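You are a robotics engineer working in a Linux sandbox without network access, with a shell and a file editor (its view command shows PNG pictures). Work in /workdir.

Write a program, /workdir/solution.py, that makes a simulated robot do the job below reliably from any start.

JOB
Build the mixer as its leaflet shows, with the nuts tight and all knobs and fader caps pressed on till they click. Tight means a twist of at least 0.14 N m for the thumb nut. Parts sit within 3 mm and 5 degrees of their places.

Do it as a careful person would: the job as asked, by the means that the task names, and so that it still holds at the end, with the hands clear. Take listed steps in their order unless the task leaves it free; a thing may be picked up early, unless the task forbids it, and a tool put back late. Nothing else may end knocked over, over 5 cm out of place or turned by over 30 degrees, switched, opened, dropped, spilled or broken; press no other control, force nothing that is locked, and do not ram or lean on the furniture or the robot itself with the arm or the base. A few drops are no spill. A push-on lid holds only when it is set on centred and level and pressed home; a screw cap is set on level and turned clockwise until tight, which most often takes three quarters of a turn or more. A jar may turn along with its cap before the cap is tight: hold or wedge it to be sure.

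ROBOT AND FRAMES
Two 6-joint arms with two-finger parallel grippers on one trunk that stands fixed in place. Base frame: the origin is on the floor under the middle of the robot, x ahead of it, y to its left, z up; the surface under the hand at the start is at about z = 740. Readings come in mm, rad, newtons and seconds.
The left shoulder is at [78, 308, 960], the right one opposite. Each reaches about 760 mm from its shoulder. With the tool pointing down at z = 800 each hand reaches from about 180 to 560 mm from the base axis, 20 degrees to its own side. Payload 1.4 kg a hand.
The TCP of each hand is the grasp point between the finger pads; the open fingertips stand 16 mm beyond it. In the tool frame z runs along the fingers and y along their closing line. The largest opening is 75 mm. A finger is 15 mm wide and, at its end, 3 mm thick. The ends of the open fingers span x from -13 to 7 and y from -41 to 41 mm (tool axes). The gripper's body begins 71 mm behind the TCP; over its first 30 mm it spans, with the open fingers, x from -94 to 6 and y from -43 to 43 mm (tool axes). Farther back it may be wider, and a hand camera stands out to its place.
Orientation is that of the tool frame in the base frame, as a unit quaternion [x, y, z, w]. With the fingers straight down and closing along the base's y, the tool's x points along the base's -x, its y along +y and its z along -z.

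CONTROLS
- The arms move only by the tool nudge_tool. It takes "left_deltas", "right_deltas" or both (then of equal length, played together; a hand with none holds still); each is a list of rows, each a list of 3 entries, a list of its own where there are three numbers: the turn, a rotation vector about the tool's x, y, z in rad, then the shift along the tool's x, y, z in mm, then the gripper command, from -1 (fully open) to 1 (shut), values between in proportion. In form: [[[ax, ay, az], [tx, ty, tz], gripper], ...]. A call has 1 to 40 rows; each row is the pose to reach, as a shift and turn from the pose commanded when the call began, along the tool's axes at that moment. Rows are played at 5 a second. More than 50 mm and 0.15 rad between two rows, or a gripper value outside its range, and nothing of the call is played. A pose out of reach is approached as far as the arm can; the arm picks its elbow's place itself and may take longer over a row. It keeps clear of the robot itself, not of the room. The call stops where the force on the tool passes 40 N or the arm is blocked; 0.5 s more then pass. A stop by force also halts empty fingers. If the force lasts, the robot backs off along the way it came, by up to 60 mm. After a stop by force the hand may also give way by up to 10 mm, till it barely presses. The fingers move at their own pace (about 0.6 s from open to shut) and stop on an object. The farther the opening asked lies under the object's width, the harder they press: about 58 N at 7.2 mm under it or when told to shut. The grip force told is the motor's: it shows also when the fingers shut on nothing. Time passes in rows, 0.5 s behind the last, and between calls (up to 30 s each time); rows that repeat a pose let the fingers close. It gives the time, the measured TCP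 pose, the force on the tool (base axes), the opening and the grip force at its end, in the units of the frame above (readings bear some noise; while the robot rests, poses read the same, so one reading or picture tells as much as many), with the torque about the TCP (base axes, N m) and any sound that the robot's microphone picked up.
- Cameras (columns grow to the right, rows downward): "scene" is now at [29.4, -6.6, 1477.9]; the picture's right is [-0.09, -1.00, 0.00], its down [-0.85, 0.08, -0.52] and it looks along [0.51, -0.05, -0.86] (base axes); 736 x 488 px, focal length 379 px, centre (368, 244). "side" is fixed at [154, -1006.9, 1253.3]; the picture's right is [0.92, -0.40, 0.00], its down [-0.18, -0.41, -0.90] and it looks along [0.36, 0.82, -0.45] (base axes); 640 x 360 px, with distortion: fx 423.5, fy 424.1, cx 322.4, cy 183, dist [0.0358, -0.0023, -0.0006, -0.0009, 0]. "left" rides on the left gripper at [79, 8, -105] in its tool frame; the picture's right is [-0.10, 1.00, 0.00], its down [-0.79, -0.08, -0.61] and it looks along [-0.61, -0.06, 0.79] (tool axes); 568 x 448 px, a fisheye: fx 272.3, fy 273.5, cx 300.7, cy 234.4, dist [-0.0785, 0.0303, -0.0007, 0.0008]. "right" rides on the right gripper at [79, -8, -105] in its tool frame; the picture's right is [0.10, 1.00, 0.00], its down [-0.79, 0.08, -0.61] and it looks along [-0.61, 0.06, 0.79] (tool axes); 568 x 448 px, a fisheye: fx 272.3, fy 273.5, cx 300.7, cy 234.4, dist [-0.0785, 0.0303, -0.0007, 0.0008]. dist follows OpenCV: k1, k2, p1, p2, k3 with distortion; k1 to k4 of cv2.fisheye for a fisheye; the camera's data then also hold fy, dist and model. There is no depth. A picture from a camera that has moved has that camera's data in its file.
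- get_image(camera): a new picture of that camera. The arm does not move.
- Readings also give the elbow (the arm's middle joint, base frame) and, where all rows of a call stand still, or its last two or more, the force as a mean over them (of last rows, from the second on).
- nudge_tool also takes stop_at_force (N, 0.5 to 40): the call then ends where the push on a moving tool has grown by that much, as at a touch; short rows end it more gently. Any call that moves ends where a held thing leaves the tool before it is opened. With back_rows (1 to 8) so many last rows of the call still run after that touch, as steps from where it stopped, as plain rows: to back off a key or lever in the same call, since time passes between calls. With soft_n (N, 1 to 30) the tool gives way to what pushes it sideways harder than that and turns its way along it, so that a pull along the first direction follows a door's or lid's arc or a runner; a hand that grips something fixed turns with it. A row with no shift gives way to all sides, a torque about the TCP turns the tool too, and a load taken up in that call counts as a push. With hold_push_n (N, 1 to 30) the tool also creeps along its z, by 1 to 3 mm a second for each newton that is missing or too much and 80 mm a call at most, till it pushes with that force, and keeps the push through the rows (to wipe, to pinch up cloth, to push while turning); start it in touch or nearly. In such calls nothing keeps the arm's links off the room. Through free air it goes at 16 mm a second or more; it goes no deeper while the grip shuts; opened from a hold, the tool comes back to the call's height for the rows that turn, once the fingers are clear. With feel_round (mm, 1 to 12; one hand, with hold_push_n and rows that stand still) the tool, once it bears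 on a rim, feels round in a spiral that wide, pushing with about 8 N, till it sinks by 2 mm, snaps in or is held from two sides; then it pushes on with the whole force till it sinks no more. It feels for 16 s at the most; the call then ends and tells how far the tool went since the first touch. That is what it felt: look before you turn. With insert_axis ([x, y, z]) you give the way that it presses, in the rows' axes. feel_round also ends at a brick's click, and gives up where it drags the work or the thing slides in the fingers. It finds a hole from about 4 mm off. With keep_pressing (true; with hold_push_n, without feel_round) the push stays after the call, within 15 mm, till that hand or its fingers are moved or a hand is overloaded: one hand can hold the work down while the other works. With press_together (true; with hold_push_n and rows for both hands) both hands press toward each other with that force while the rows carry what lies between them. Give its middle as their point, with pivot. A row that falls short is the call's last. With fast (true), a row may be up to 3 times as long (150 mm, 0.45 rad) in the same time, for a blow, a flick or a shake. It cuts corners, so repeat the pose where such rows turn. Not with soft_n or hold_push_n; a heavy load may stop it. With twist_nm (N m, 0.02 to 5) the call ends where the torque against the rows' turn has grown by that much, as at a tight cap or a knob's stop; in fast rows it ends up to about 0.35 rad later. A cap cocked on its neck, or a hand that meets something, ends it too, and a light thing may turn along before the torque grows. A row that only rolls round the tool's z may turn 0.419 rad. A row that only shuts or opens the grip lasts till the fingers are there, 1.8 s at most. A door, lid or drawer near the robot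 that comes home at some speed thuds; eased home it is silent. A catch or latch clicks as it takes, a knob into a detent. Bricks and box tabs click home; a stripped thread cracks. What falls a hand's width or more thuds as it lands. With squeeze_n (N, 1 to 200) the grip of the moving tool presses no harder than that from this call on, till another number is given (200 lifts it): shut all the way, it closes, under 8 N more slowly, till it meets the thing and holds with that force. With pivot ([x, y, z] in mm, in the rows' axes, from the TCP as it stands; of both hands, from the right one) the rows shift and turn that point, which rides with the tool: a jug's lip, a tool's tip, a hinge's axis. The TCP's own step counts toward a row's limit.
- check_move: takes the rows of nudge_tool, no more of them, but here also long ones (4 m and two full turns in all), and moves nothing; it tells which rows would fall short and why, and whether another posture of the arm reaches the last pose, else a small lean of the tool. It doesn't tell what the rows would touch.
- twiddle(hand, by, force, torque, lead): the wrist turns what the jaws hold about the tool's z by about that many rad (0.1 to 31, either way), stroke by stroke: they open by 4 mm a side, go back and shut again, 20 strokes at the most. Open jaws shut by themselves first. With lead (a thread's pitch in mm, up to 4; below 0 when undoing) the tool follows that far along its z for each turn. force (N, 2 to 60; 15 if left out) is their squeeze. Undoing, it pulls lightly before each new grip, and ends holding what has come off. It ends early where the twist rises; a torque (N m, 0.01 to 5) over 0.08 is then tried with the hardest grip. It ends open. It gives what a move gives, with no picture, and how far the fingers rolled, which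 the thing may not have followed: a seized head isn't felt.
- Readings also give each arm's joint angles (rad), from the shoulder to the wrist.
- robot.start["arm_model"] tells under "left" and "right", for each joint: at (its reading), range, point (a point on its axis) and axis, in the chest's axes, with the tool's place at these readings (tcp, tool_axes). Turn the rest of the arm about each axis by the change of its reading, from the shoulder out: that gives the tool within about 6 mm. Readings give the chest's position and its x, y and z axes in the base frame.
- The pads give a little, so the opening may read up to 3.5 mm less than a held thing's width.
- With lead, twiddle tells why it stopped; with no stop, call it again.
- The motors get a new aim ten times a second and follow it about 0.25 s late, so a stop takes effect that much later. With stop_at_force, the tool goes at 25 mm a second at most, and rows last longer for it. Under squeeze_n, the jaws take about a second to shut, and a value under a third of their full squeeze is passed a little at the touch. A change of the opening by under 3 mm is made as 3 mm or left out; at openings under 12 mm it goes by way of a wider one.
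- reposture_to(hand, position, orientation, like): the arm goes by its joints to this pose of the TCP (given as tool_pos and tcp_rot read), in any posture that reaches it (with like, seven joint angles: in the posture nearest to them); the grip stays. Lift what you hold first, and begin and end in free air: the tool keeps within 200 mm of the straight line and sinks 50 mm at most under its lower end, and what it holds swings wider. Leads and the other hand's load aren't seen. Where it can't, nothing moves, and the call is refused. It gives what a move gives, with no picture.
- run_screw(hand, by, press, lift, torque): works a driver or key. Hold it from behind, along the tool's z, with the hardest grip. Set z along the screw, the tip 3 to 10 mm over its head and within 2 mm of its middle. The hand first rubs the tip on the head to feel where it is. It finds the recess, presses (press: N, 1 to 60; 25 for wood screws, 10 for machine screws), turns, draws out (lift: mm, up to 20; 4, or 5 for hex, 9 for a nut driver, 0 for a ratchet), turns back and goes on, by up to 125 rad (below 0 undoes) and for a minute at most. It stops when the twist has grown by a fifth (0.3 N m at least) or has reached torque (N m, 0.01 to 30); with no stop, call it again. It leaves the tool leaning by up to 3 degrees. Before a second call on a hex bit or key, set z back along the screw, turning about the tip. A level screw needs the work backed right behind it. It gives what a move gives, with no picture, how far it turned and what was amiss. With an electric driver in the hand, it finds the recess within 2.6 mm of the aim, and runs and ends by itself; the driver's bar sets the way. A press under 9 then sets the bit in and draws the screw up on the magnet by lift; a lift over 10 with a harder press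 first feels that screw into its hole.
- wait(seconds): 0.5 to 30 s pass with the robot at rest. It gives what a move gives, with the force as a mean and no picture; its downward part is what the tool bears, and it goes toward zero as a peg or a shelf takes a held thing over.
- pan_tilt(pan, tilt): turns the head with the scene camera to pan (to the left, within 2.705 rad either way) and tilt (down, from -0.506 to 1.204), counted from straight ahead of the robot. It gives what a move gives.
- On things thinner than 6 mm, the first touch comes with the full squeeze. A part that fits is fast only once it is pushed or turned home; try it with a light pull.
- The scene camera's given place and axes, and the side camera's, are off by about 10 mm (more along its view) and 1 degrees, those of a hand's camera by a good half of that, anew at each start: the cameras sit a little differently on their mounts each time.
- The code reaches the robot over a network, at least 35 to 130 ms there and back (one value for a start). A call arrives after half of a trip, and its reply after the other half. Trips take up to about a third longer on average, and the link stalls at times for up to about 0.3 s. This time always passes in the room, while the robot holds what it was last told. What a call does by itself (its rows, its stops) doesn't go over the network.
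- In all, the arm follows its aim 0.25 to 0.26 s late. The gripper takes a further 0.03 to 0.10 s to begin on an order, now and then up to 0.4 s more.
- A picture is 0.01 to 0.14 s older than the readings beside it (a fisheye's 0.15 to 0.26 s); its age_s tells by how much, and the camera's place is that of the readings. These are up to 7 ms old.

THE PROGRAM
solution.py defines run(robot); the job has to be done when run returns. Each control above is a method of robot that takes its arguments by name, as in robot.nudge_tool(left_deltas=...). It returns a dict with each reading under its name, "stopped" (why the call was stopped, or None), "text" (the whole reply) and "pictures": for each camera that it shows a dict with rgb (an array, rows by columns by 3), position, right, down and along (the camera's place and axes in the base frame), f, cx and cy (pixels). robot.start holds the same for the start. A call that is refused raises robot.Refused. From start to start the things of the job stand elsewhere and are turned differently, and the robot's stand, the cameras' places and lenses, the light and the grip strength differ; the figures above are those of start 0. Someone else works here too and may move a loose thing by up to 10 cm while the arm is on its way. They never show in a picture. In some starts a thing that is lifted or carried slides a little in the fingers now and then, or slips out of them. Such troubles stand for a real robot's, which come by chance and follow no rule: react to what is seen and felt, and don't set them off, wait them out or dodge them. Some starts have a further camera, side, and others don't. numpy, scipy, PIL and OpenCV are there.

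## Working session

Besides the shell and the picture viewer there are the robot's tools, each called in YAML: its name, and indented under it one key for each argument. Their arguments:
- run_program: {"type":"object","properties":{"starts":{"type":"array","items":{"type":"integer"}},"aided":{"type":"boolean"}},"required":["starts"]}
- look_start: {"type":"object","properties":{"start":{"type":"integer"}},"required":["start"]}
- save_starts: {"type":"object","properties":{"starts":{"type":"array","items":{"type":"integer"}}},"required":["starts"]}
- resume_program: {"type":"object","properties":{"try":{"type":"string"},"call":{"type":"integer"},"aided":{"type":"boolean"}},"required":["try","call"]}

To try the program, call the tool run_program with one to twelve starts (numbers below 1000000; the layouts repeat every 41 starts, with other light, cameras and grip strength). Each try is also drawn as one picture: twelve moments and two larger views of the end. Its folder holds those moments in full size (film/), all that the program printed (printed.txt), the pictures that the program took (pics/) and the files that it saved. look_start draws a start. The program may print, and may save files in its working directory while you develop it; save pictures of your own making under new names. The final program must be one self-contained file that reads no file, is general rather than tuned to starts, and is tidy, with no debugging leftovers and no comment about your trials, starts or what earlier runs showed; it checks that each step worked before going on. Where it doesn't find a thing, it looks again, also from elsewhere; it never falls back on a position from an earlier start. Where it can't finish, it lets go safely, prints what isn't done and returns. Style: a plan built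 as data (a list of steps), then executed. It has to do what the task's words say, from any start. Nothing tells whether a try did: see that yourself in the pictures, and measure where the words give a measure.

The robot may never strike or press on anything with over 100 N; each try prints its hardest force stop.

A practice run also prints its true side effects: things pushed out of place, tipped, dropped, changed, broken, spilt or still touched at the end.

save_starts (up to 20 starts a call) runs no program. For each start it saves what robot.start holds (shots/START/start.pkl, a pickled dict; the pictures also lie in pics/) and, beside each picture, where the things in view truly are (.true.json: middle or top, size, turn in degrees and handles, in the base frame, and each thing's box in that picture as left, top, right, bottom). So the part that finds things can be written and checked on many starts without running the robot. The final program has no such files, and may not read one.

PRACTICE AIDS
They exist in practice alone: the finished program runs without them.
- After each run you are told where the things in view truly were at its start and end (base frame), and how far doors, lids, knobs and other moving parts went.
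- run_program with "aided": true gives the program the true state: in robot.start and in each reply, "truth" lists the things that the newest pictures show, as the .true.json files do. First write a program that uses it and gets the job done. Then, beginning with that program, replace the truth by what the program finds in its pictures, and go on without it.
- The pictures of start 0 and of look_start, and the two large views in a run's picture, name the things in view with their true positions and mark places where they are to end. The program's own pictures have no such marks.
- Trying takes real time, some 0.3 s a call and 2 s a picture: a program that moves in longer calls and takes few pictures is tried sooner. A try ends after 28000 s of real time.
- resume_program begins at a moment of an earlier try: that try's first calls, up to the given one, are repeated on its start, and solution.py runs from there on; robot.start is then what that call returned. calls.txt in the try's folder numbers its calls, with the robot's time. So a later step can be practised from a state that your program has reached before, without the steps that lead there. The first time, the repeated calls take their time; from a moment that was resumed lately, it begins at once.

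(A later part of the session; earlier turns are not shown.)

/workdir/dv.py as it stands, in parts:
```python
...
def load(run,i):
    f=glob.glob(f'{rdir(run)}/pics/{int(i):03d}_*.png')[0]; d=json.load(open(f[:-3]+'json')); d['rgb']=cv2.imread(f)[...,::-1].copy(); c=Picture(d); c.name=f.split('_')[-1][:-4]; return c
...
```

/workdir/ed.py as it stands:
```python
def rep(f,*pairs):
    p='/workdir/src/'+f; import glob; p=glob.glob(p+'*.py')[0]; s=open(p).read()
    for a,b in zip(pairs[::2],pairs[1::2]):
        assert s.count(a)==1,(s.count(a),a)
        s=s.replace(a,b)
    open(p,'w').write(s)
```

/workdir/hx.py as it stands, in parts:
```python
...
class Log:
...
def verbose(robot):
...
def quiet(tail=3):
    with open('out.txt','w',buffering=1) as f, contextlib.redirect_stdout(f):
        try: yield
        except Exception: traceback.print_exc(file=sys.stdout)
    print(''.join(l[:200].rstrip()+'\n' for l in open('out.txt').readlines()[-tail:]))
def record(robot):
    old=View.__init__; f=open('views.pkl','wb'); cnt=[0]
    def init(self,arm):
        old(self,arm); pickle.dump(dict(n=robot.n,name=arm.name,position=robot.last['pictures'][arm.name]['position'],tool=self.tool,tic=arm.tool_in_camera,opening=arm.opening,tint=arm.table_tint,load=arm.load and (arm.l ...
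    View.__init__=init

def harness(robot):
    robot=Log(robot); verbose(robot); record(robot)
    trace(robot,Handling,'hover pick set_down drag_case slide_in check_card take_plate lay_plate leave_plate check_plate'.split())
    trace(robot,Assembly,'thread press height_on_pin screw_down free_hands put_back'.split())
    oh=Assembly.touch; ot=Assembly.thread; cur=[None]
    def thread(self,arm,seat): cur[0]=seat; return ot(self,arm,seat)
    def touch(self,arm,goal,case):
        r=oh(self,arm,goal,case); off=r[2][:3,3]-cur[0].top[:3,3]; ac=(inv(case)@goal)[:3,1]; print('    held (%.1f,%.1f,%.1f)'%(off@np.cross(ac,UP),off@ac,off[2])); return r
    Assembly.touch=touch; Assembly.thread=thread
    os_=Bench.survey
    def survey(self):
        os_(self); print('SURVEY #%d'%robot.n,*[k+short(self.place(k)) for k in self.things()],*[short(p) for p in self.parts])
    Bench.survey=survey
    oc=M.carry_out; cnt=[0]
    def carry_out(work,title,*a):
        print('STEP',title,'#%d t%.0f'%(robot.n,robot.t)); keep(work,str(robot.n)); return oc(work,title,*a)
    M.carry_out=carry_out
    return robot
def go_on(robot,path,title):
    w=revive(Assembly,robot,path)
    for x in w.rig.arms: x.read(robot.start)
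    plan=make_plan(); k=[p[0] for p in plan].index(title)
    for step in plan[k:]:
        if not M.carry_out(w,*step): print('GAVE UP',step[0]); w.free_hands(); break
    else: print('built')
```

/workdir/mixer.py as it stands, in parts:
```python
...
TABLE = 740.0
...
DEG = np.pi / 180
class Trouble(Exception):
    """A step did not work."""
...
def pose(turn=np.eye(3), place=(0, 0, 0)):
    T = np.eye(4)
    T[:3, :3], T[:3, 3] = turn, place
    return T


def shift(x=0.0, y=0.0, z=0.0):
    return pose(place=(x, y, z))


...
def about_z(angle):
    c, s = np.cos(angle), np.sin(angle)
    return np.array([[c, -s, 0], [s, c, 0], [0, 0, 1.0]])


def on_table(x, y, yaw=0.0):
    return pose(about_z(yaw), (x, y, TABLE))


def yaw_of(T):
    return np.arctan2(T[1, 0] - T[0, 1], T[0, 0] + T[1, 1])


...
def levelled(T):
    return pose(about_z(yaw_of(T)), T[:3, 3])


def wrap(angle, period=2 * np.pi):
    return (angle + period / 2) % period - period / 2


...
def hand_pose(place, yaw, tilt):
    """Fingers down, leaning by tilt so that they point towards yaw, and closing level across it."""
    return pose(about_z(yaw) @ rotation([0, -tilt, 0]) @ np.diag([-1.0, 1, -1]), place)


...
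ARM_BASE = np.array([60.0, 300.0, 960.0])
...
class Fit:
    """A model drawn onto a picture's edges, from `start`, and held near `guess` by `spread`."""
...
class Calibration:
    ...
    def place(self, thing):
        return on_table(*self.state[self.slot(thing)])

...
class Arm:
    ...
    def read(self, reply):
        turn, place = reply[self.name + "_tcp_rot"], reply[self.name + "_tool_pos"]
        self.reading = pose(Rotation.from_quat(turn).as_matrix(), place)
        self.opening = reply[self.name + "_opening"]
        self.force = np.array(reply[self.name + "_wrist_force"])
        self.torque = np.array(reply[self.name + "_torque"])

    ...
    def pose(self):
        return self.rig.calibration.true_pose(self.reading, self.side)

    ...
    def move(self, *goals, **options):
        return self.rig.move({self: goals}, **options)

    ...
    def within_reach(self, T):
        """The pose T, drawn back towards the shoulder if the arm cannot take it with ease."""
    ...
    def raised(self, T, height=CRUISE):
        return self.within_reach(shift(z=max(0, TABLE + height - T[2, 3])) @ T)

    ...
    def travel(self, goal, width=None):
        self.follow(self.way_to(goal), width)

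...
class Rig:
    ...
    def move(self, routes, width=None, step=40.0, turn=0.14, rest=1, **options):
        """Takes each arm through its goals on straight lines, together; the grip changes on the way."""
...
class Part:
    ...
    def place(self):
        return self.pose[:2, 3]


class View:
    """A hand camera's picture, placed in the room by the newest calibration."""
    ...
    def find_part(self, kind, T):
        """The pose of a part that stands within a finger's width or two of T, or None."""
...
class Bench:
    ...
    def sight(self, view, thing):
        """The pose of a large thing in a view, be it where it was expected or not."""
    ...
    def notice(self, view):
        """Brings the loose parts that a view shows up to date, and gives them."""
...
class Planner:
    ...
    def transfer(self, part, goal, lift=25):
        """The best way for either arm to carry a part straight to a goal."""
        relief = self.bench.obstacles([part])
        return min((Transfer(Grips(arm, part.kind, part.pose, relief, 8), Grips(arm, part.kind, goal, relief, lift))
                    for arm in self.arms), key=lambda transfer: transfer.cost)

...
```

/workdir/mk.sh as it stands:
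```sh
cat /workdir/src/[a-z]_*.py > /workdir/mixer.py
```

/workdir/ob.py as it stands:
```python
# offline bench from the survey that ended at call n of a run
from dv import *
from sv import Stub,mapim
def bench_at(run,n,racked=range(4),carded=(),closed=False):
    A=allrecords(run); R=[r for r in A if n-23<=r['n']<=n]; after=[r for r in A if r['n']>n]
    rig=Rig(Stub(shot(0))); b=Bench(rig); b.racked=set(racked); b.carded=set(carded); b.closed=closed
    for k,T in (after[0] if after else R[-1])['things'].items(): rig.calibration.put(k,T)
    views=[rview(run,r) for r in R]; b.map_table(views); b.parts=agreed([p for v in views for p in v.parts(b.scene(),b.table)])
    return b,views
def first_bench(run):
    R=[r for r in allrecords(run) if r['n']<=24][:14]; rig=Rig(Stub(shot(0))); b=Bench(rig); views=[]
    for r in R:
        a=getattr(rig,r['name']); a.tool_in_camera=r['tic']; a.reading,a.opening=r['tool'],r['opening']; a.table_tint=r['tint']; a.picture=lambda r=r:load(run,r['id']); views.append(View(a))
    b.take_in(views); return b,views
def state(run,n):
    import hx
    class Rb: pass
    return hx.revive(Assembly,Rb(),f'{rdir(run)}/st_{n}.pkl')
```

View /workdir/v/a.png

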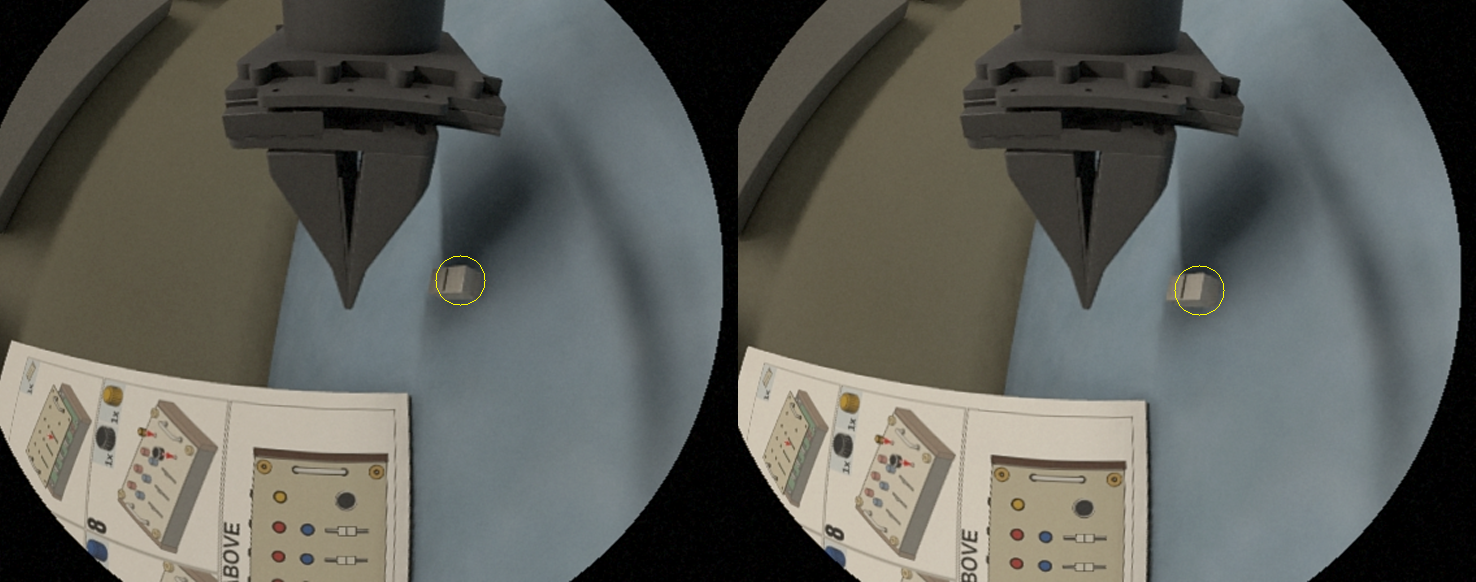

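```bash
cd /workdir; cat ed.py; python3 - <<'E'
from ed import rep
rep('f','''            fits = [fit for fit in fits + [rival] if fit and fit.quality > 0.6 and len(fit.outline) > 100
                    and lean_of''','''            fits = [fit for fit in fits + [rival] if fit and fit.quality > FAIR_FIT[thing] + 0.06 * (fit is not rival)
                    and len(fit.outline) > 100 and lean_of''',
'''PARKING = (330, 410, 950, 0, 0)
''','''PARKING = (330, 410, 950, 0, 0)
FAIR_FIT = {"case": 0.5, "rack": 0.52, "plate": 0.6}  # the least share of a thing's edges that a picture must show
''',
'''        if fit.quality < 0.66 or not self.learn''','''        if fit.quality < FAIR_FIT[thing] + 0.12 or not self.learn''')
rep('h','''        fit = Fit(view.picture, load.solids, arm.tool_in_camera @ guess, spread, behind, reaches=(8, 5, 3, 2, 2), spacing=2.0)
        load.pose = inv(arm.tool_in_camera) @ fit.pose if fit.quality > 0.45 else guess
        return fit
''','''        fits = []
        for y, z in itertools.product((0, -6, 6), (0, -7, -14, 7)) if load.kind == "card" else [(0, 0)]:
            fits.append(Fit(view.picture, load.solids, arm.tool_in_camera @ guess @ shift(0, y, z), spread, behind,
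                            reaches=(8, 5, 3, 2, 2), spacing=2.0))
            if fits[-1].quality > 0.54:
                break
        fit = max(fits, key=lambda fit: fit.quality)
        load.pose = inv(arm.tool_in_camera) @ fit.pose if fit.quality > 0.42 else guess
''',
'''        before = part.pose
        for aside in ((0, 0, 45), (-20, 50, 85), (-20, -50, 85)):
            arm.travel(arm.within_reach(shift(*aside) @ before @ transfer.take), transfer.width + 12)
            view = View(arm)
            if before[2, 3] > TABLE + 30:
                on_case = inv(bench.place("case")) @ before
                part.pose = levelled(bench.sight(view, "case") @ on_case)
            else:
                bench.notice(view)
            found = view.find_part(part.kind, part.pose)
            if found is not None:
                break
        else:
            raise Trouble(f"the {part.kind} part is not where it was")
        yaw = wrap(yaw_of(found) - yaw_of(before), np.pi) if part.kind == "cap" else 0.0
        part.pose = pose(about_z(yaw_of(before) + yaw), found[:3, 3])
        over = arm.within_reach(shift(z=17) @ part.pose @ transfer.take)
        arm.move(arm.within_reach(shift(z=aside[2]) @ part.pose @ transfer.take), over)
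''','''        self.look_for(arm, part, part.pose @ transfer.take, transfer.width + 12)
        over = arm.within_reach(shift(z=17) @ part.pose @ transfer.take)
        arm.move(arm.raised(over, arm.pose[2, 3] - TABLE), over)
''',
'''    def pick(self, part, transfer):
''','''    def look_for(self, arm, part, goal, width):
        """Brings a loose part's pose up to date from over a hand's goal, or else from beside it."""
        bench, before = self.bench, part.pose
        out = part.place - ARM_BASE[:2] * [1, arm.side]
        plain = on_table(*part.place, np.arctan2(out[1], out[0])) @ hand_pose((-40, 0, before[2, 3] - TABLE), 0, 30 * DEG)
        for look in (shift(z=45) @ goal, shift(-20, 50, 85) @ goal, shift(-20, -50, 85) @ goal, shift(z=95) @ plain):
            arm.travel(arm.within_reach(look), width)
            view = View(arm)
            if before[2, 3] > TABLE + 30:
                on_case = inv(bench.place("case")) @ part.pose
                part.pose = levelled(bench.sight(view, "case") @ on_case)
            else:
                bench.notice(view)
            found = view.find_part(part.kind, part.pose)
            if found is not None:
                yaw = wrap(yaw_of(found) - yaw_of(before), np.pi) if part.kind == "cap" else 0.0
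                part.pose = pose(about_z(yaw_of(before) + yaw), found[:3, 3])
                return
        raise Trouble(f"the {part.kind} part is not where it was")

    def pick(self, part, transfer):
''',
'''        arm.travel(arm.within_reach(shift(z=40) @ poses[0]), 0)
        found = View(arm).find_part(part.kind, part.pose)
        if found is None:
            raise Trouble(f"the {part.kind} part is not where it was")
        poses = [arm.within_reach(shift(*found[:2, 3] - part.place) @ T) for T in poses]
''','''        before = part.place
        self.look_for(arm, part, poses[0], 0)
        poses = [arm.within_reach(shift(*part.place - before) @ T) for T in poses]
        arm.travel(arm.within_reach(shift(z=25) @ poses[0]))
''')
E
python3 - <<'E'
s=open('/workdir/hx.py').read()
s=s.replace('''def harness(robot):
    robot=Log(robot); verbose(robot); record(robot)''','''def margins(robot):
    old=Fit.__init__; f=open('q.txt','w',buffering=1); names={'check_card','refit','height_on_pin','take_plate','watch','check_plate','find_part','find_fingers','touch'}
    def init(self,*a,**k):
        old(self,*a,**k); fr=sys._getframe(1)
        while fr and fr.f_code.co_name not in names: fr=fr.f_back
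        if fr:
            L=fr.f_locals; kind=L.get('kind') or getattr(L.get('seat'),'kind',None) or getattr(L.get('load'),'kind','')
            print(robot.n,fr.f_code.co_name,kind or '-','%.2f'%self.quality,id(L.get('seat'))%9973,file=f)
    Fit.__init__=init
def harness(robot):
    robot=Log(robot); verbose(robot); record(robot); margins(robot)''').replace("'hover pick set_down drag_case","'hover pick set_down draw_in drag_case")
open('/workdir/hx.py','w').write(s)
E
sh mk.sh; cat > solution.py <<'E'
import sys; sys.path.insert(0,'/workdir')
from hx import *
def run(robot):
  with quiet(40):
    go_on(harness(robot),'/workdir/runs/037_start17/st_855.pkl','fader cap 3')
E
cat full.py; ls runs | tail -3
```

```text
def rep(f,*pairs):
    p='/workdir/src/'+f; import glob; p=glob.glob(p+'*.py')[0]; s=open(p).read()
    for a,b in zip(pairs[::2],pairs[1::2]):
        assert s.count(a)==1,(s.count(a),a)
        s=s.replace(a,b)
    open(p,'w').write(s)
import sys; sys.path.insert(0,'/workdir')
from hx import *
def run(robot):
  with quiet(1):
    M.run(harness(robot))
037_start6
037_start8
037_start9
```

resume_program:
  try: "037_start17"
  call: 855
  aided: true

```text
start 17: the program ran to its end; ended at 1936 s after 91 calls; force stops 0; side effects: none; picture: runs/038_start17/film.png
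truly, at the start (base frame, mm): mixer case middle [559.0, 60.0, 770.0], turned -91.0 degrees; channel card middle [546.0, 378.0, 776.0], turned -92.0 degrees; channel card middle [542.0, 246.0, 776.0], turned -92.0 degrees; channel card middle [544.0, 334.0, 776.0], turned -92.0 degrees; main card middle [543.0, 290.0, 776.0], turned -92.0 degrees; faceplate middle [632.0, -354.0, 758.0], turned -172.0 degrees; thumb nut middle [389.0, 369.0, 746.0], turned -126.0 degrees; thumb nut middle [570.0, 433.0, 746.0], turned -171.0 degrees; thumb nut middle [417.0, -314.0, 746.0], turned 88.0 degrees; thumb nut middle [460.0, -378.0, 746.0], turned 3.0 degrees; red knob middle [627.0, 451.0, 749.0], turned -26.0 degrees; red knob middle [423.0, 148.0, 749.0], turned 76.0 degrees; red knob middle [421.0, -84.0, 749.0], turned 105.0 degrees; blue knob middle [425.0, 84.0, 749.0], turned 39.0 degrees; blue knob middle [645.0, -167.0, 749.0], turned -52.0 degrees; blue knob middle [384.0, -98.0, 749.0], turned -172.0 degrees
truly, at the end (base frame, mm): mixer case middle [439.0, 3.0, 770.0], turned -86.0 degrees; channel card middle [435.0, 71.0, 778.0], turned -86.0 degrees; channel card middle [441.0, -20.0, 778.0], turned -86.0 degrees; channel card middle [438.0, 26.0, 778.0], turned -86.0 degrees; main card middle [444.0, -66.0, 778.0], turned -86.0 degrees; faceplate middle [439.0, 3.0, 808.0], turned -86.0 degrees; thumb nut middle [356.0, 108.0, 799.0], turned -162.0 degrees; thumb nut middle [508.0, 119.0, 799.0], turned 129.0 degrees; thumb nut middle [371.0, -113.0, 799.0], turned 60.0 degrees; thumb nut middle [523.0, -103.0, 799.0], turned 34.0 degrees; red knob middle [493.0, -17.0, 803.0], turned -82.0 degrees; red knob middle [487.0, 75.0, 803.0], turned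 124.0 degrees; red knob middle [490.0, 29.0, 803.0], turned 124.0 degrees; blue knob middle [449.0, 72.0, 803.0], turned 42.0 degrees; blue knob middle [455.0, -19.0, 803.0], turned -32.0 degrees; blue knob middle [452.0, 27.0, 803.0], turned -77.0 degrees
    see rack l #35 q0.97 283  jump [-0.2 -0.1] res [-0.7 -1.   1.2] [-0.  -0.1  0. ]
    see rack l #35 q0.96 265  jump [-0.3 -0.1] res [-1.2 -1.5  0.7] [ 0.1  0.1 -0. ]
SURVEY #35 case(422.3,5.7,740.0;-86.1) rack(525.2,315.7,740.0;-91.4) cap(710,-123)
[0-35] draw_in cap(748,-111) ->
[35-42] pick cap(709,-123) T(r,56,w13,tilt52) ->
[42-49] set_down R(op25.8) (354.5,1.1,792.0;-86.1) ->
    see case r #51 q0.86 479  jump [-0.2  0.1] res [-0.6  0.9 -0.2] [ 0.2 -0.  -0. ]
[49-55] pick cap(359,0) T(r,3,w13,tilt0) ->
    see case r #57 q0.86 670  jump [-0.1 -0.1] res [-0.4 -0.3  0. ] [ 0.   0.1 -0. ]
    see case r #59 q0.86 650  jump [-0.2 -0.1] res [-0.6 -0.  -0.9] [ 0.2  0.1 -0. ]
[55-59] hover R(op12.2) case (23.0,-38.0,63.0;0.0) 12 2.00 -> (421.4,5.5,739.1;-86.2)
    held (0.7,3.5,-1.3)
    held (-0.4,1.0,-0.0)
    held (-0.3,0.2,-0.0)
    held (-0.9,-0.4,-0.0)
    held (0.5,-0.2,-8.4)
[55-77] thread R(op12.2) cap@23,-38 -> (421.4,5.5,739.1;-86.2)
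    #80  heard: snap
[77-80] press R(op12.2) (386.1,-19.8,811.3;103.1) 0 -> True
    see case r #84 q0.86 669  jump [-0.3  0.2] res [-1.   0.4  0.4] [-0.   0.1  0.1]
[84-84] height_on_pin vr (18.1,-25.2,244.8;174.7) cap@23,-38 -> 0.92
STEP last look #84 t1913
    see case l #87 q0.83 801  jump [0.3 0.1] res [-0.   0.8  0.5] [0.2 0.2 0. ]
[87-87] height_on_pin vl (-4.7,-88.4,262.7;-145.2) nut@-111,-76 -> 1.25
[87-87] height_on_pin vl (-4.7,-88.4,262.7;-145.2) nut@-111,76 -> -0.64
[87-87] height_on_pin vl (-4.7,-88.4,262.7;-145.2) nut@111,-76 -> -0.38
[87-87] height_on_pin vl (-4.7,-88.4,262.7;-145.2) nut@111,76 -> -1.31
[87-87] height_on_pin vl (-4.7,-88.4,262.7;-145.2) red@-69,52 -> -0.38
[87-87] height_on_pin vl (-4.7,-88.4,262.7;-145.2) red@-23,52 -> 0.04
[87-87] height_on_pin vl (-4.7,-88.4,262.7;-145.2) red@23,52 -> 2.68
[87-87] height_on_pin vl (-4.7,-88.4,262.7;-145.2) blue@-69,14 -> -0.61
[87-87] height_on_pin vl (-4.7,-88.4,262.7;-145.2) blue@-23,14 -> 0.43
[87-87] height_on_pin vl (-4.7,-88.4,262.7;-145.2) blue@23,14 -> 1.25
[87-87] height_on_pin vl (-4.7,-88.4,262.7;-145.2) black@69,-36 -> 0.21
[87-87] height_on_pin vl (-4.7,-88.4,262.7;-145.2) yellow@69,52 -> 3.47
[87-87] height_on_pin vl (-4.7,-88.4,262.7;-145.2) cap@-69,-38 -> -0.38
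[87-87] height_on_pin vl (-4.7,-88.4,262.7;-145.2) cap@-23,-38 -> 0.92
[87-87] height_on_pin vl (-4.7,-88.4,262.7;-145.2) cap@23,-38 -> 0.70
    see case r #90 q0.82 796  jump [ 0.2 -0. ] res [ 0.1 -0.1  0.1] [ 0.   0.2 -0. ]
built
```

```bash
cd /workdir; cp full.py solution.py; cat ev.py
```

```text
import sys,re,glob
# only the troubles and odd events of runs
for f in sorted(glob.glob(f'runs/{sys.argv[1]}*/out.txt')):
    print('==',f.split('/')[1],end=' '); step=''; out=[]; last=''
    for l in open(f):
        l=l.rstrip()
        if l.startswith('STEP'): step=l; continue
        m=re.match(r'\[(\d+)-(\d+)\]',l)
        if m: last=m[2]; continue
        if l.startswith(('    see','    held','SURVEY')) or 'torque grew' in l or ('heard: snap' in l and 'stopped' not in l): continue
        out.append('  @%s %s'%(last,l.strip()[:150]))
    print(step.split()[-2:]); print('\n'.join(o for o in out if 'is built' not in o)[:2500])
```

run_program:
  starts: [14,15,18,19,20,21,22,23,6,11]
  aided: true

```text
start 14: the program ran to its end; ended at 2193 s after 1044 calls; force stops 0; side effects: none; picture: runs/039_start14/film.png
truly, at the start (base frame, mm): mixer case middle [591.0, -18.0, 770.0], turned -89.0 degrees; channel card middle [602.0, 341.0, 776.0], turned -93.0 degrees; channel card middle [595.0, 210.0, 776.0], turned -93.0 degrees; channel card middle [600.0, 297.0, 776.0], turned -93.0 degrees; main card middle [597.0, 253.0, 776.0], turned -93.0 degrees; faceplate middle [661.0, -390.0, 758.0], turned -13.0 degrees; thumb nut middle [405.0, 239.0, 746.0], turned 139.0 degrees; thumb nut middle [427.0, 94.0, 746.0], turned 152.0 degrees; thumb nut middle [427.0, -247.0, 746.0], turned -167.0 degrees; thumb nut middle [464.0,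 -291.0, 746.0], turned 12.0 degrees; red knob middle [398.0, 407.0, 749.0], turned -84.0 degrees; red knob middle [356.0, -1.0, 749.0], turned 70.0 degrees; red knob middle [464.0, -235.0, 749.0], turned 6.0 degrees; blue knob middle [568.0, 410.0, 749.0], turned 68.0 degrees; blue knob middle [472.0, 140.0, 749.0], turned -5.0 degrees; blue knob middle [486.0, 185.0, 749.0], turned -85.0 degrees
truly, at the end (base frame, mm): mixer case middle [437.0, 0.0, 770.0], turned -91.0 degrees; channel card middle [438.0, 69.0, 778.0], turned -91.0 degrees; channel card middle [437.0, -23.0, 778.0], turned -91.0 degrees; channel card middle [437.0, 23.0, 778.0], turned -91.0 degrees; main card middle [436.0, -69.0, 778.0], turned -91.0 degrees; faceplate middle [438.0, 0.0, 808.0], turned -91.0 degrees; thumb nut middle [514.0, 110.0, 799.0], turned 134.0 degrees; thumb nut middle [362.0, 112.0, 799.0], turned 178.0 degrees; thumb nut middle [511.0, -112.0, 799.0], turned -163.0 degrees; thumb nut middle [359.0, -110.0, 799.0], turned -19.0 degrees; red knob middle [490.0, 68.0, 803.0], turned -41.0 degrees; red knob middle [489.0, -24.0, 803.0], turned -50.0 degrees; red knob middle [489.0, 22.0, 803.0], turned 64.0 degrees; blue knob middle [451.0, -24.0, 803.0], turned 7.0 degrees; blue knob middle [451.0, 22.0, 803.0], turned 10.0 degrees; blue knob middle [452.0, 68.0, 803.0], turned -56.0 degrees
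The mixer is built.

start 15: the program ran to its end; ended at 2329 s after 1001 calls; force stops 0; side effects: none; picture: runs/039_start15/film.png
truly, at the start (base frame, mm): mixer case middle [565.0, 75.0, 770.0], turned -88.0 degrees; channel card middle [585.0, 417.0, 776.0], turned -103.0 degrees; channel card middle [555.0, 289.0, 776.0], turned -103.0 degrees; channel card middle [575.0, 375.0, 776.0], turned -103.0 degrees; main card middle [565.0, 332.0, 776.0], turned -103.0 degrees; faceplate middle [727.0, -301.0, 758.0], turned 5.0 degrees; thumb nut middle [417.0, 376.0, 746.0], turned 139.0 degrees; thumb nut middle [357.0, -51.0, 746.0], turned -20.0 degrees; thumb nut middle [380.0, 92.0, 746.0], turned 156.0 degrees; thumb nut middle [408.0, -328.0, 746.0], turned -159.0 degrees; red knob middle [432.0, 239.0, 749.0], turned -115.0 degrees; red knob middle [358.0, 191.0, 749.0], turned -77.0 degrees; red knob middle [413.0, -188.0, 749.0], turned -150.0 degrees; blue knob middle [380.0, 49.0, 749.0], turned -9.0 degrees; blue knob middle [531.0, -145.0, 749.0], turned -10.0 degrees; blue knob middle [425.0, 275.0, 749.0], turned 3.0 degrees
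truly, at the end (base frame, mm): mixer case middle [408.0, 5.0, 770.0], turned -87.0 degrees; channel card middle [404.0, 73.0, 778.0], turned -87.0 degrees; channel card middle [409.0, -18.0, 778.0], turned -87.0 degrees; channel card middle [406.0, 28.0, 778.0], turned -87.0 degrees; main card middle [412.0, -64.0, 778.0], turned -87.0 degrees; faceplate middle [408.0, 5.0, 808.0], turned -87.0 degrees; thumb nut middle [326.0, 111.0, 799.0], turned 80.0 degrees; thumb nut middle [489.0, -102.0, 799.0], turned -36.0 degrees; thumb nut middle [478.0, 119.0, 799.0], turned 44.0 degrees; thumb nut middle [338.0, -110.0, 799.0], turned -48.0 degrees; red knob middle [458.0, 30.0, 803.0], turned 158.0 degrees; red knob middle [456.0, 76.0, 803.0], turned -120.0 degrees; red knob middle [461.0, -15.0, 804.0], turned -42.0 degrees; blue knob middle [418.0, 74.0, 803.0], turned 8.0 degrees; blue knob middle [423.0, -17.0, 804.0], turned 128.0 degrees; blue knob middle [420.0, 28.0, 803.0], turned -39.0 degrees
The mixer is built.

start 18: the program ran to its end; ended at 2159 s after 952 calls; force stops 0; side effects: none; picture: runs/039_start18/film.png
truly, at the start (base frame, mm): mixer case middle [580.0, 18.0, 770.0], turned -88.0 degrees; channel card middle [622.0, 382.0, 776.0], turned -81.0 degrees; channel card middle [643.0, 251.0, 776.0], turned -81.0 degrees; channel card middle [629.0, 338.0, 776.0], turned -81.0 degrees; main card middle [636.0, 295.0, 776.0], turned -81.0 degrees; faceplate middle [726.0, -351.0, 758.0], turned 144.0 degrees; thumb nut middle [493.0, 484.0, 746.0], turned 9.0 degrees; thumb nut middle [455.0, 241.0, 746.0], turned -89.0 degrees; thumb nut middle [449.0, 107.0, 746.0], turned -47.0 degrees; thumb nut middle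 [487.0, -356.0, 746.0], turned -177.0 degrees; red knob middle [562.0, 460.0, 749.0], turned -44.0 degrees; red knob middle [491.0, 198.0, 749.0], turned -17.0 degrees; red knob middle [401.0, 16.0, 749.0], turned -140.0 degrees; blue knob middle [402.0, -91.0, 749.0], turned -64.0 degrees; blue knob middle [491.0, -242.0, 749.0], turned -116.0 degrees; blue knob middle [391.0, 80.0, 749.0], turned -128.0 degrees
truly, at the end (base frame, mm): mixer case middle [441.0, -12.0, 770.0], turned -92.0 degrees; channel card middle [443.0, 57.0, 778.0], turned -92.0 degrees; channel card middle [440.0, -34.0, 778.0], turned -92.0 degrees; channel card middle [441.0, 11.0, 778.0], turned -92.0 degrees; main card middle [439.0, -80.0, 778.0], turned -92.0 degrees; faceplate middle [441.0, -12.0, 808.0], turned -92.0 degrees; thumb nut middle [368.0, 102.0, 799.0], turned -29.0 degrees; thumb nut middle [513.0, -125.0, 799.0], turned -159.0 degrees; thumb nut middle [520.0, 97.0, 799.0], turned -53.0 degrees; thumb nut middle [361.0, -120.0, 799.0], turned -77.0 degrees; red knob middle [493.0, 9.0, 803.0], turned -89.0 degrees; red knob middle [495.0, 56.0, 803.0], turned 58.0 degrees; red knob middle [492.0, -36.0, 803.0], turned 11.0 degrees; blue knob middle [455.0, 11.0, 803.0], turned -169.0 degrees; blue knob middle [454.0, -35.0, 803.0], turned -161.0 degrees; blue knob middle [457.0, 57.0, 803.0], turned -143.0 degrees
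The mixer is built.

start 19: the program ran to its end; ended at 1981 s after 941 calls; force stops 0; side effects: none; picture: runs/039_start19/film.png
truly, at the start (base frame, mm): mixer case middle [616.0, 38.0, 770.0], turned -106.0 degrees; channel card middle [639.0, 368.0, 776.0], turned -92.0 degrees; channel card middle [635.0, 236.0, 776.0], turned -92.0 degrees; channel card middle [638.0, 324.0, 776.0], turned -92.0 degrees; main card middle [637.0, 280.0, 776.0], turned -92.0 degrees; faceplate middle [653.0, -293.0, 758.0], turned -88.0 degrees; thumb nut middle [472.0, 282.0, 746.0], turned 62.0 degrees; thumb nut middle [384.0, 292.0, 746.0], turned -138.0 degrees; thumb nut middle [443.0, -171.0, 746.0], turned 136.0 degrees; thumb nut middle [437.0, -233.0, 746.0], turned 162.0 degrees; red knob middle [578.0, 523.0, 749.0], turned 172.0 degrees; red knob middle [429.0, 277.0, 749.0], turned 40.0 degrees; red knob middle [494.0, -319.0, 749.0], turned 61.0 degrees; blue knob middle [431.0, 349.0, 749.0], turned 102.0 degrees; blue knob middle [488.0, -381.0, 749.0], turned -16.0 degrees; blue knob middle [395.0, 205.0, 749.0], turned -90.0 degrees
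truly, at the end (base frame, mm): mixer case middle [440.0, 12.0, 770.0], turned -87.0 degrees; channel card middle [437.0, 81.0, 778.0], turned -87.0 degrees; channel card middle [441.0, -10.0, 778.0], turned -87.0 degrees; channel card middle [438.0, 36.0, 778.0], turned -87.0 degrees; main card middle [442.0, -56.0, 778.0], turned -87.0 degrees; faceplate middle [440.0, 13.0, 808.0], turned -87.0 degrees; thumb nut middle [511.0, 127.0, 799.0], turned 37.0 degrees; thumb nut middle [359.0, 120.0, 799.0], turned -143.0 degrees; thumb nut middle [369.0, -102.0, 799.0], turned 81.0 degrees; thumb nut middle [520.0, -95.0, 799.0], turned -159.0 degrees; red knob middle [493.0, -8.0, 803.0], turned 127.0 degrees; red knob middle [488.0, 83.0, 803.0], turned 101.0 degrees; red knob middle [490.0, 38.0, 803.0], turned 93.0 degrees; blue knob middle [452.0, 36.0, 803.0], turned -2.0 degrees; blue knob middle [455.0, -10.0, 803.0], turned -45.0 degrees; blue knob middle [451.0, 82.0, 803.0], turned -73.0 degrees
The mixer is built.

start 20: the program ran to its end; ended at 576 s after 336 calls; force stops 0; side effects: none; picture: runs/039_start20/film.png
truly, at the start (base frame, mm): mixer case middle [554.0, 41.0, 770.0], turned -94.0 degrees; channel card middle [559.0, 391.0, 776.0], turned -69.0 degrees; channel card middle [608.0, 268.0, 776.0], turned -69.0 degrees; channel card middle [575.0, 350.0, 776.0], turned -69.0 degrees; main card middle [591.0, 309.0, 776.0], turned -69.0 degrees; faceplate middle [592.0, -303.0, 758.0], turned -123.0 degrees; thumb nut middle [418.0, 114.0, 746.0], turned 66.0 degrees; thumb nut middle [560.0, 470.0, 746.0], turned -157.0 degrees; thumb nut middle [362.0, -299.0, 746.0], turned -169.0 degrees; thumb nut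 middle [357.0, 31.0, 746.0], turned 113.0 degrees; red knob middle [313.0, 71.0, 749.0], turned 70.0 degrees; red knob middle [418.0, 369.0, 749.0], turned 144.0 degrees; red knob middle [395.0, 27.0, 749.0], turned 82.0 degrees; blue knob middle [418.0, -96.0, 749.0], turned -70.0 degrees; blue knob middle [318.0, 249.0, 749.0], turned 17.0 degrees; blue knob middle [360.0, 300.0, 749.0], turned 118.0 degrees
truly, at the end (base frame, mm): mixer case middle [400.0, 7.0, 770.0], turned -87.0 degrees; channel card middle [397.0, 77.0, 778.0], turned -87.0 degrees; channel card middle [629.0, 219.0, 746.0], turned 21.0 degrees; channel card middle [400.0, 30.0, 778.0], turned -88.0 degrees; main card middle [591.0, 309.0, 776.0], turned -68.0 degrees; faceplate middle [592.0, -303.0, 758.0], turned -123.0 degrees; thumb nut middle [434.0, 233.0, 746.0], turned 52.0 degrees; thumb nut middle [560.0, 470.0, 746.0], turned -157.0 degrees; thumb nut middle [362.0, -299.0, 746.0], turned -169.0 degrees; thumb nut middle [330.0, 355.0, 746.0], turned 173.0 degrees; red knob middle [329.0, 410.0, 749.0], turned 130.0 degrees; red knob middle [418.0, 369.0, 749.0], turned 144.0 degrees; red knob middle [373.0, 249.0, 749.0], turned 111.0 degrees; blue knob middle [331.0, -200.0, 749.0], turned -145.0 degrees; blue knob middle [318.0, 249.0, 749.0], turned 17.0 degrees; blue knob middle [360.0, 300.0, 749.0], turned 118.0 degrees
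Not done: card of channel 3, main card, faceplate, thumb nut 1, thumb nut 2, thumb nut 3, thumb nut 4, red gain knob 1, red gain knob 2, red gain knob 3, blue tone knob 1, blue tone knob 2, blue tone

start 21: the program did not end by itself; ended at 27 s after 24 calls; force stops 0; side effects: none; picture: runs/039_start21/film.png
truly, at the start (base frame, mm): mixer case middle [605.0, 54.0, 770.0], turned -111.0 degrees; channel card middle [629.0, 422.0, 776.0], turned -75.0 degrees; channel card middle [662.0, 294.0, 776.0], turned -75.0 degrees; channel card middle [640.0, 379.0, 776.0], turned -75.0 degrees; main card middle [651.0, 337.0, 776.0], turned -75.0 degrees; faceplate middle [643.0, -265.0, 758.0], turned -97.0 degrees; thumb nut middle [395.0, 431.0, 746.0], turned -156.0 degrees; thumb nut middle [413.0, 300.0, 746.0], turned -179.0 degrees; thumb nut middle [483.0, -196.0, 746.0], turned 22.0 degrees; thumb nut middle [438.0, -344.0, 746.0], turned 89.0 degrees; red knob middle [444.0, 54.0, 749.0], turned -88.0 degrees; red knob middle [381.0, -147.0, 749.0], turned -123.0 degrees; red knob middle [380.0, 16.0, 749.0], turned -56.0 degrees; blue knob middle [415.0, 93.0, 749.0], turned 95.0 degrees; blue knob middle [399.0, -42.0, 749.0], turned -73.0 degrees; blue knob middle [487.0, 289.0, 749.0], turned -22.0 degrees
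truly, at the end (base frame, mm): mixer case middle [605.0, 54.0, 770.0], turned -111.0 degrees; channel card middle [629.0, 422.0, 776.0], turned -75.0 degrees; channel card middle [662.0, 294.0, 776.0], turned -75.0 degrees; channel card middle [640.0, 379.0, 776.0], turned -75.0 degrees; main card middle [651.0, 337.0, 776.0], turned -75.0 degrees; faceplate middle [643.0, -265.0, 758.0], turned -97.0 degrees; thumb nut middle [395.0, 431.0, 746.0], turned -156.0 degrees; thumb nut middle [413.0, 300.0, 746.0], turned -179.0 degrees; thumb nut middle [483.0, -196.0, 746.0], turned 22.0 degrees; thumb nut middle [438.0, -344.0, 746.0], turned 89.0 degrees; red knob middle [444.0, 54.0, 749.0], turned -88.0 degrees; red knob middle [381.0, -147.0, 749.0], turned -123.0 degrees; red knob middle [380.0, 16.0, 749.0], turned -56.0 degrees; blue knob middle [415.0, 93.0, 749.0], turned 95.0 degrees; blue knob middle [399.0, -42.0, 749.0], turned -73.0 degrees; blue knob middle [487.0, 289.0, 749.0], turned -22.0 degrees

start 22: the program ran to its end; ended at 2059 s after 920 calls; force stops 0; side effects: none; picture: runs/039_start22/film.png
truly, at the start (base frame, mm): mixer case middle [565.0, 57.0, 770.0], turned -88.0 degrees; channel card middle [601.0, 383.0, 776.0], turned -81.0 degrees; channel card middle [621.0, 252.0, 776.0], turned -81.0 degrees; channel card middle [608.0, 339.0, 776.0], turned -81.0 degrees; main card middle [614.0, 296.0, 776.0], turned -81.0 degrees; faceplate middle [674.0, -287.0, 758.0], turned 177.0 degrees; thumb nut middle [403.0, 314.0, 746.0], turned 32.0 degrees; thumb nut middle [385.0, 270.0, 746.0], turned -56.0 degrees; thumb nut middle [425.0, -20.0, 746.0], turned 56.0 degrees; thumb nut middle [462.0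, -176.0, 746.0], turned 48.0 degrees; red knob middle [406.0, 207.0, 749.0], turned 26.0 degrees; red knob middle [371.0, -102.0, 749.0], turned 31.0 degrees; red knob middle [508.0, -144.0, 749.0], turned -167.0 degrees; blue knob middle [450.0, 305.0, 749.0], turned 152.0 degrees; blue knob middle [411.0, 135.0, 749.0], turned 167.0 degrees; blue knob middle [413.0, 371.0, 749.0], turned 62.0 degrees
truly, at the end (base frame, mm): mixer case middle [445.0, -4.0, 770.0], turned -88.0 degrees; channel card middle [442.0, 65.0, 778.0], turned -88.0 degrees; channel card middle [445.0, -27.0, 778.0], turned -88.0 degrees; channel card middle [444.0, 19.0, 778.0], turned -88.0 degrees; main card middle [448.0, -73.0, 778.0], turned -88.0 degrees; faceplate middle [445.0, -4.0, 808.0], turned -88.0 degrees; thumb nut middle [517.0, 110.0, 799.0], turned 0.0 degrees; thumb nut middle [365.0, 104.0, 799.0], turned -76.0 degrees; thumb nut middle [525.0, -112.0, 799.0], turned 1.0 degrees; thumb nut middle [373.0, -118.0, 799.0], turned 82.0 degrees; red knob middle [494.0, 67.0, 803.0], turned 120.0 degrees; red knob middle [379.0, -196.0, 748.0], turned -143.0 degrees; red knob middle [496.0, 21.0, 803.0], turned -72.0 degrees; blue knob middle [450.0, 305.0, 749.0], turned 152.0 degrees; blue knob middle [360.0, 400.0, 749.0], turned -148.0 degrees; blue knob middle [413.0, 371.0, 749.0], turned 62.0 degrees
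Not done: red gain knob 3, blue tone knob 1, blue tone knob 2, blue tone knob 3, black main knob, yellow knob, fader cap 1, fader cap 2, fader cap 3, last look

start 23: the program ran to its end; ended at 1944 s after 937 calls; force stops 0; side effects: none; picture: runs/039_start23/film.png
truly, at the start (base frame, mm): mixer case middle [588.0, 44.0, 770.0], turned -88.0 degrees; channel card middle [607.0, 397.0, 776.0], turned -92.0 degrees; channel card middle [602.0, 265.0, 776.0], turned -92.0 degrees; channel card middle [605.0, 353.0, 776.0], turned -92.0 degrees; main card middle [604.0, 309.0, 776.0], turned -92.0 degrees; faceplate middle [600.0, -323.0, 758.0], turned 170.0 degrees; thumb nut middle [376.0, 434.0, 746.0], turned 166.0 degrees; thumb nut middle [559.0, 515.0, 746.0], turned 4.0 degrees; thumb nut middle [534.0, -171.0, 746.0], turned 41.0 degrees; thumb nut middle [352.0, -18.0, 746.0], turned -135.0 degrees; red knob middle [351.0, 114.0, 749.0], turned 152.0 degrees; red knob middle [334.0, 278.0, 749.0], turned -102.0 degrees; red knob middle [436.0, 39.0, 749.0], turned 115.0 degrees; blue knob middle [485.0, 283.0, 749.0], turned 65.0 degrees; blue knob middle [376.0, -271.0, 749.0], turned 24.0 degrees; blue knob middle [405.0, -3.0, 749.0], turned 164.0 degrees
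truly, at the end (base frame, mm): mixer case middle [416.0, 11.0, 770.0], turned -87.0 degrees; channel card middle [413.0, 80.0, 778.0], turned -87.0 degrees; channel card middle [417.0, -11.0, 778.0], turned -87.0 degrees; channel card middle [416.0, 34.0, 778.0], turned -87.0 degrees; main card middle [420.0, -57.0, 778.0], turned -87.0 degrees; faceplate middle [417.0, 11.0, 808.0], turned -87.0 degrees; thumb nut middle [335.0, 119.0, 799.0], turned 158.0 degrees; thumb nut middle [487.0, 126.0, 799.0], turned -36.0 degrees; thumb nut middle [345.0, -103.0, 799.0], turned 131.0 degrees; thumb nut middle [497.0, -96.0, 799.0], turned -160.0 degrees; red knob middle [468.0, 37.0, 803.0], turned -131.0 degrees; red knob middle [465.0, 82.0, 803.0], turned -178.0 degrees; red knob middle [469.0, -9.0, 803.0], turned -3.0 degrees; blue knob middle [427.0, 81.0, 803.0], turned 36.0 degrees; blue knob middle [431.0, -11.0, 803.0], turned 100.0 degrees; blue knob middle [430.0, 35.0, 803.0], turned 77.0 degrees
The mixer is built.

start 6: the program ran to its end; ended at 2131 s after 924 calls; force stops 0; side effects: none; picture: runs/039_start6/film.png
truly, at the start (base frame, mm): mixer case middle [561.0, 29.0, 770.0], turned -90.0 degrees; channel card middle [597.0, 356.0, 776.0], turned -92.0 degrees; channel card middle [594.0, 224.0, 776.0], turned -92.0 degrees; channel card middle [596.0, 312.0, 776.0], turned -92.0 degrees; main card middle [595.0, 268.0, 776.0], turned -92.0 degrees; faceplate middle [548.0, -319.0, 758.0], turned -11.0 degrees; thumb nut middle [466.0, 350.0, 746.0], turned -167.0 degrees; thumb nut middle [393.0, 371.0, 746.0], turned -32.0 degrees; thumb nut middle [439.0, -37.0, 746.0], turned -102.0 degrees; thumb nut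 middle [409.0, -160.0, 746.0], turned 125.0 degrees; red knob middle [411.0, 121.0, 749.0], turned 149.0 degrees; red knob middle [455.0, 257.0, 749.0], turned -24.0 degrees; red knob middle [404.0, -106.0, 749.0], turned 9.0 degrees; blue knob middle [422.0, 18.0, 749.0], turned -91.0 degrees; blue knob middle [571.0, -138.0, 749.0], turned 46.0 degrees; blue knob middle [363.0, -11.0, 749.0], turned -147.0 degrees
truly, at the end (base frame, mm): mixer case middle [419.0, 1.0, 770.0], turned -88.0 degrees; channel card middle [418.0, 69.0, 778.0], turned -88.0 degrees; channel card middle [420.0, -23.0, 778.0], turned -88.0 degrees; channel card middle [419.0, 24.0, 778.0], turned -88.0 degrees; main card middle [421.0, -69.0, 778.0], turned -88.0 degrees; faceplate middle [419.0, 1.0, 808.0], turned -88.0 degrees; thumb nut middle [492.0, 114.0, 799.0], turned 146.0 degrees; thumb nut middle [340.0, 110.0, 799.0], turned -76.0 degrees; thumb nut middle [498.0, -108.0, 799.0], turned -120.0 degrees; thumb nut middle [346.0, -112.0, 799.0], turned -162.0 degrees; red knob middle [470.0, 71.0, 803.0], turned -164.0 degrees; red knob middle [471.0, 25.0, 803.0], turned -143.0 degrees; red knob middle [472.0, -21.0, 803.0], turned -79.0 degrees; blue knob middle [432.0, 70.0, 803.0], turned -59.0 degrees; blue knob middle [434.0, -22.0, 803.0], turned -88.0 degrees; blue knob middle [433.0, 24.0, 803.0], turned -71.0 degrees
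The mixer is built.

start 11: the program ran to its end; ended at 1939 s after 833 calls; force stops 1, the hardest at 40 N; side effects: none; picture: runs/039_start11/film.png
truly, at the start (base frame, mm): mixer case middle [612.0, -64.0, 770.0], turned -99.0 degrees; channel card middle [595.0, 289.0, 776.0], turned -95.0 degrees; channel card middle [583.0, 158.0, 776.0], turned -95.0 degrees; channel card middle [591.0, 245.0, 776.0], turned -95.0 degrees; main card middle [587.0, 202.0, 776.0], turned -95.0 degrees; faceplate middle [608.0, -406.0, 758.0], turned -79.0 degrees; thumb nut middle [603.0, 357.0, 746.0], turned -35.0 degrees; thumb nut middle [435.0, 105.0, 746.0], turned 180.0 degrees; thumb nut middle [419.0, -72.0, 746.0], turned -149.0 degrees; thumb nut middle [434.0, -215.0, 746.0], turned 172.0 degrees; red knob middle [457.0, 161.0, 749.0], turned -130.0 degrees; red knob middle [458.0, 307.0, 749.0], turned 53.0 degrees; red knob middle [448.0, 11.0, 749.0], turned -45.0 degrees; blue knob middle [405.0, 38.0, 749.0], turned -161.0 degrees; blue knob middle [394.0, -142.0, 749.0], turned 35.0 degrees; blue knob middle [384.0, 313.0, 749.0], turned 137.0 degrees
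truly, at the end (base frame, mm): mixer case middle [434.0, -25.0, 770.0], turned -91.0 degrees; channel card middle [436.0, 44.0, 778.0], turned -91.0 degrees; channel card middle [434.0, -48.0, 778.0], turned -91.0 degrees; channel card middle [435.0, -2.0, 778.0], turned -91.0 degrees; main card middle [433.0, -94.0, 778.0], turned -92.0 degrees; faceplate middle [435.0, -25.0, 808.0], turned -91.0 degrees; thumb nut middle [513.0, 84.0, 799.0], turned -73.0 degrees; thumb nut middle [361.0, 88.0, 799.0], turned -169.0 degrees; thumb nut middle [508.0, -138.0, 799.0], turned -148.0 degrees; thumb nut middle [356.0, -134.0, 799.0], turned 110.0 degrees; red knob middle [487.0, -4.0, 803.0], turned -146.0 degrees; red knob middle [488.0, 43.0, 803.0], turned 113.0 degrees; red knob middle [486.0, -49.0, 803.0], turned -106.0 degrees; blue knob middle [450.0, 44.0, 803.0], turned 154.0 degrees; blue knob middle [449.0, -3.0, 803.0], turned 125.0 degrees; blue knob middle [448.0, -48.0, 803.0], turned 91.0 degrees
The mixer is built.
```

```bash
cd /workdir; python3 ev.py 039; tail -5 runs/039_start21/out.txt | cut -c1-400; cat runs/039_start21/printed.txt | tail -5; tail -3 runs/039_start21/calls.txt | cut -c1-200
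```

```text
== 039_start11 ['#826', 't1916']
  @62 #69 stopped in row 1 (left hand): the force on the tool passed its limit at 40 N (the readings are from after the stop); the commanded pose is now the
== 039_start14 ['#1037', 't2171']
  @246 faceplate: the faceplate does not hang in the fingers
  @631 red gain knob 2: the red part is not where it was
== 039_start15 ['#994', 't2305']
  @226 faceplate: the faceplate has been moved
  @403 thumb nut 2: the case is not where it was
== 039_start18 ['#945', 't2136']
  @32 case in front of the robot: the red part is not where it was
== 039_start19 ['#934', 't1958']
  @462 thumb nut 4: the nut part is not where it was
== 039_start20 ['#231', 't392']
  @127 #133 stopped in row 4 (right hand): the held thing left the tool; the commanded pose is now the measured one
  @138 case in front of the robot: the case stuck on its way
  @240 card of channel 3: the card slipped out of the left hand
  @240 #245 stopped in row 1 (left hand): the held thing left the tool; the commanded pose is now the measured one
  @248 card of channel 3: min() iterable argument is empty
  @270 card of channel 3: min() iterable argument is empty
  @292 card of channel 3: min() iterable argument is empty
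  @314 card of channel 3: min() iterable argument is empty
  @336 Not done: card of channel 3, main card, faceplate, thumb nut 1, thumb nut 2, thumb nut 3, thumb nut 4, red gain knob 1, red gain knob 2, red gain knob
== 039_start21 ['#0', 't0']

== 039_start22 ['#738', 't1752']
  @88 case in front of the robot: the nut part is not where it was
  @255 faceplate: the faceplate has been moved
  @738 red gain knob 3: no red part is to be seen
  @786 red gain knob 3: the red part does not meet its pin
  @825 red gain knob 3: the red part is not where it was
  @861 red gain knob 3: the fingers missed the red
  @911 red gain knob 3: the red part does not meet its pin
  @920 Not done: red gain knob 3, blue tone knob 1, blue tone knob 2, blue tone knob 3, black main knob, yellow knob, fader cap 1, fader cap 2, fader cap 3, 
== 039_start23 ['#930', 't1922']

== 039_start6 ['#918', 't2114']
  @90 case in front of the robot: the nut part is not where it was
[0-2] free_hands -> 
    see case r #24 q0.79 793 REJECTED jump [0. 0.] res [601.5  60.5   3.3] [   1.1   -0.8 -109.5]
    see rack l #24 q0.80 620 REJECTED jump [0. 0.] res [648.7 352.7   3.1] [  0.    0.1 -75.9]
    see rack l #24 q0.80 194 REJECTED jump [0. 0.] res [ 0.5 -3.6 -1.2] [-0.9 -0.7 -1. ]
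    see plate r #24 q0.93 282 REJECTED jump [0. 0.] res [ 635.4 -273.2   -1. ] [ -0.9   0.4 -97.7]
22 24.0 s get_image
23 24.1 s get_image
24 26.8 s nudge_tool
```

```bash
cd /workdir; ls runs/039_start21; cat runs/039_start21/printed.txt; cat > t51.py <<'E'
from ob import *
import time,faulthandler; faulthandler.dump_traceback_later(100,exit=True)
t=time.time(); b,v=first_bench('039_start21'); print(time.time()-t,[(p.kind,p.place.round()) for p in b.parts])
import resource; print(resource.getrusage(resource.RUSAGE_SELF).ru_maxrss/1e3)
E
python3 t51.py; free -m; dmesg 2>/dev/null | tail -3; ls -la --time-style=full-iso runs/039_start21 runs/039_start20 | grep -E "out.txt|film.png|st_0|calls"
```

```text
calls.txt
film
film.png
log.jsonl
out.txt
pics
printed.txt
q.txt
solution.py
st_0.pkl
views.pkl
15.038805961608887 [('red', array([445.,  48.])), ('cap', array([424., 161.])), ('black', array([ 395., -280.])), ('cap', array([408., 219.])), ('red', array([ 376., -152.])), ('nut', array([ 480., -203.])), ('nut', array([ 432., -349.])), ('red', array([379.,   9.])), ('yellow', array([ 497., -290.])), ('cap', array([375.,  59.])), ('blue', array([399., -47.])), ('blue', array([490., 282.])), ('blue', array([417.,  87.])), ('nut', array([419., 293.])), ('nut', array([399., 427.]))]
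492.792
               total        used        free      shared  buff/cache   available
Mem:            3984         383        3333          13         503        3601
Swap:              0           0           0
-rw-r--r--  1 agent agent    7437 1970-01-01 00:00:00.000000000 +0000 calls.txt
-rw-r--r--  1 agent agent 1420510 1970-01-01 00:00:00.000000000 +0000 film.png
-rw-r--r--  1 agent agent   15691 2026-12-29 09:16:34.215383654 +0000 out.txt
-rw-r--r--  1 agent agent   10964 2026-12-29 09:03:16.125888184 +0000 st_0.pkl
-rw-r--r--  1 agent agent     476 1970-01-01 00:00:00.000000000 +0000 calls.txt
-rw-r--r--  1 agent agent 1047231 1970-01-01 00:00:00.000000000 +0000 film.png
-rw-r--r--  1 agent agent     440 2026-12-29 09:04:36.747353392 +0000 out.txt
-rw-r--r--  1 agent agent   10964 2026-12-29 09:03:15.840167190 +0000 st_0.pkl
```

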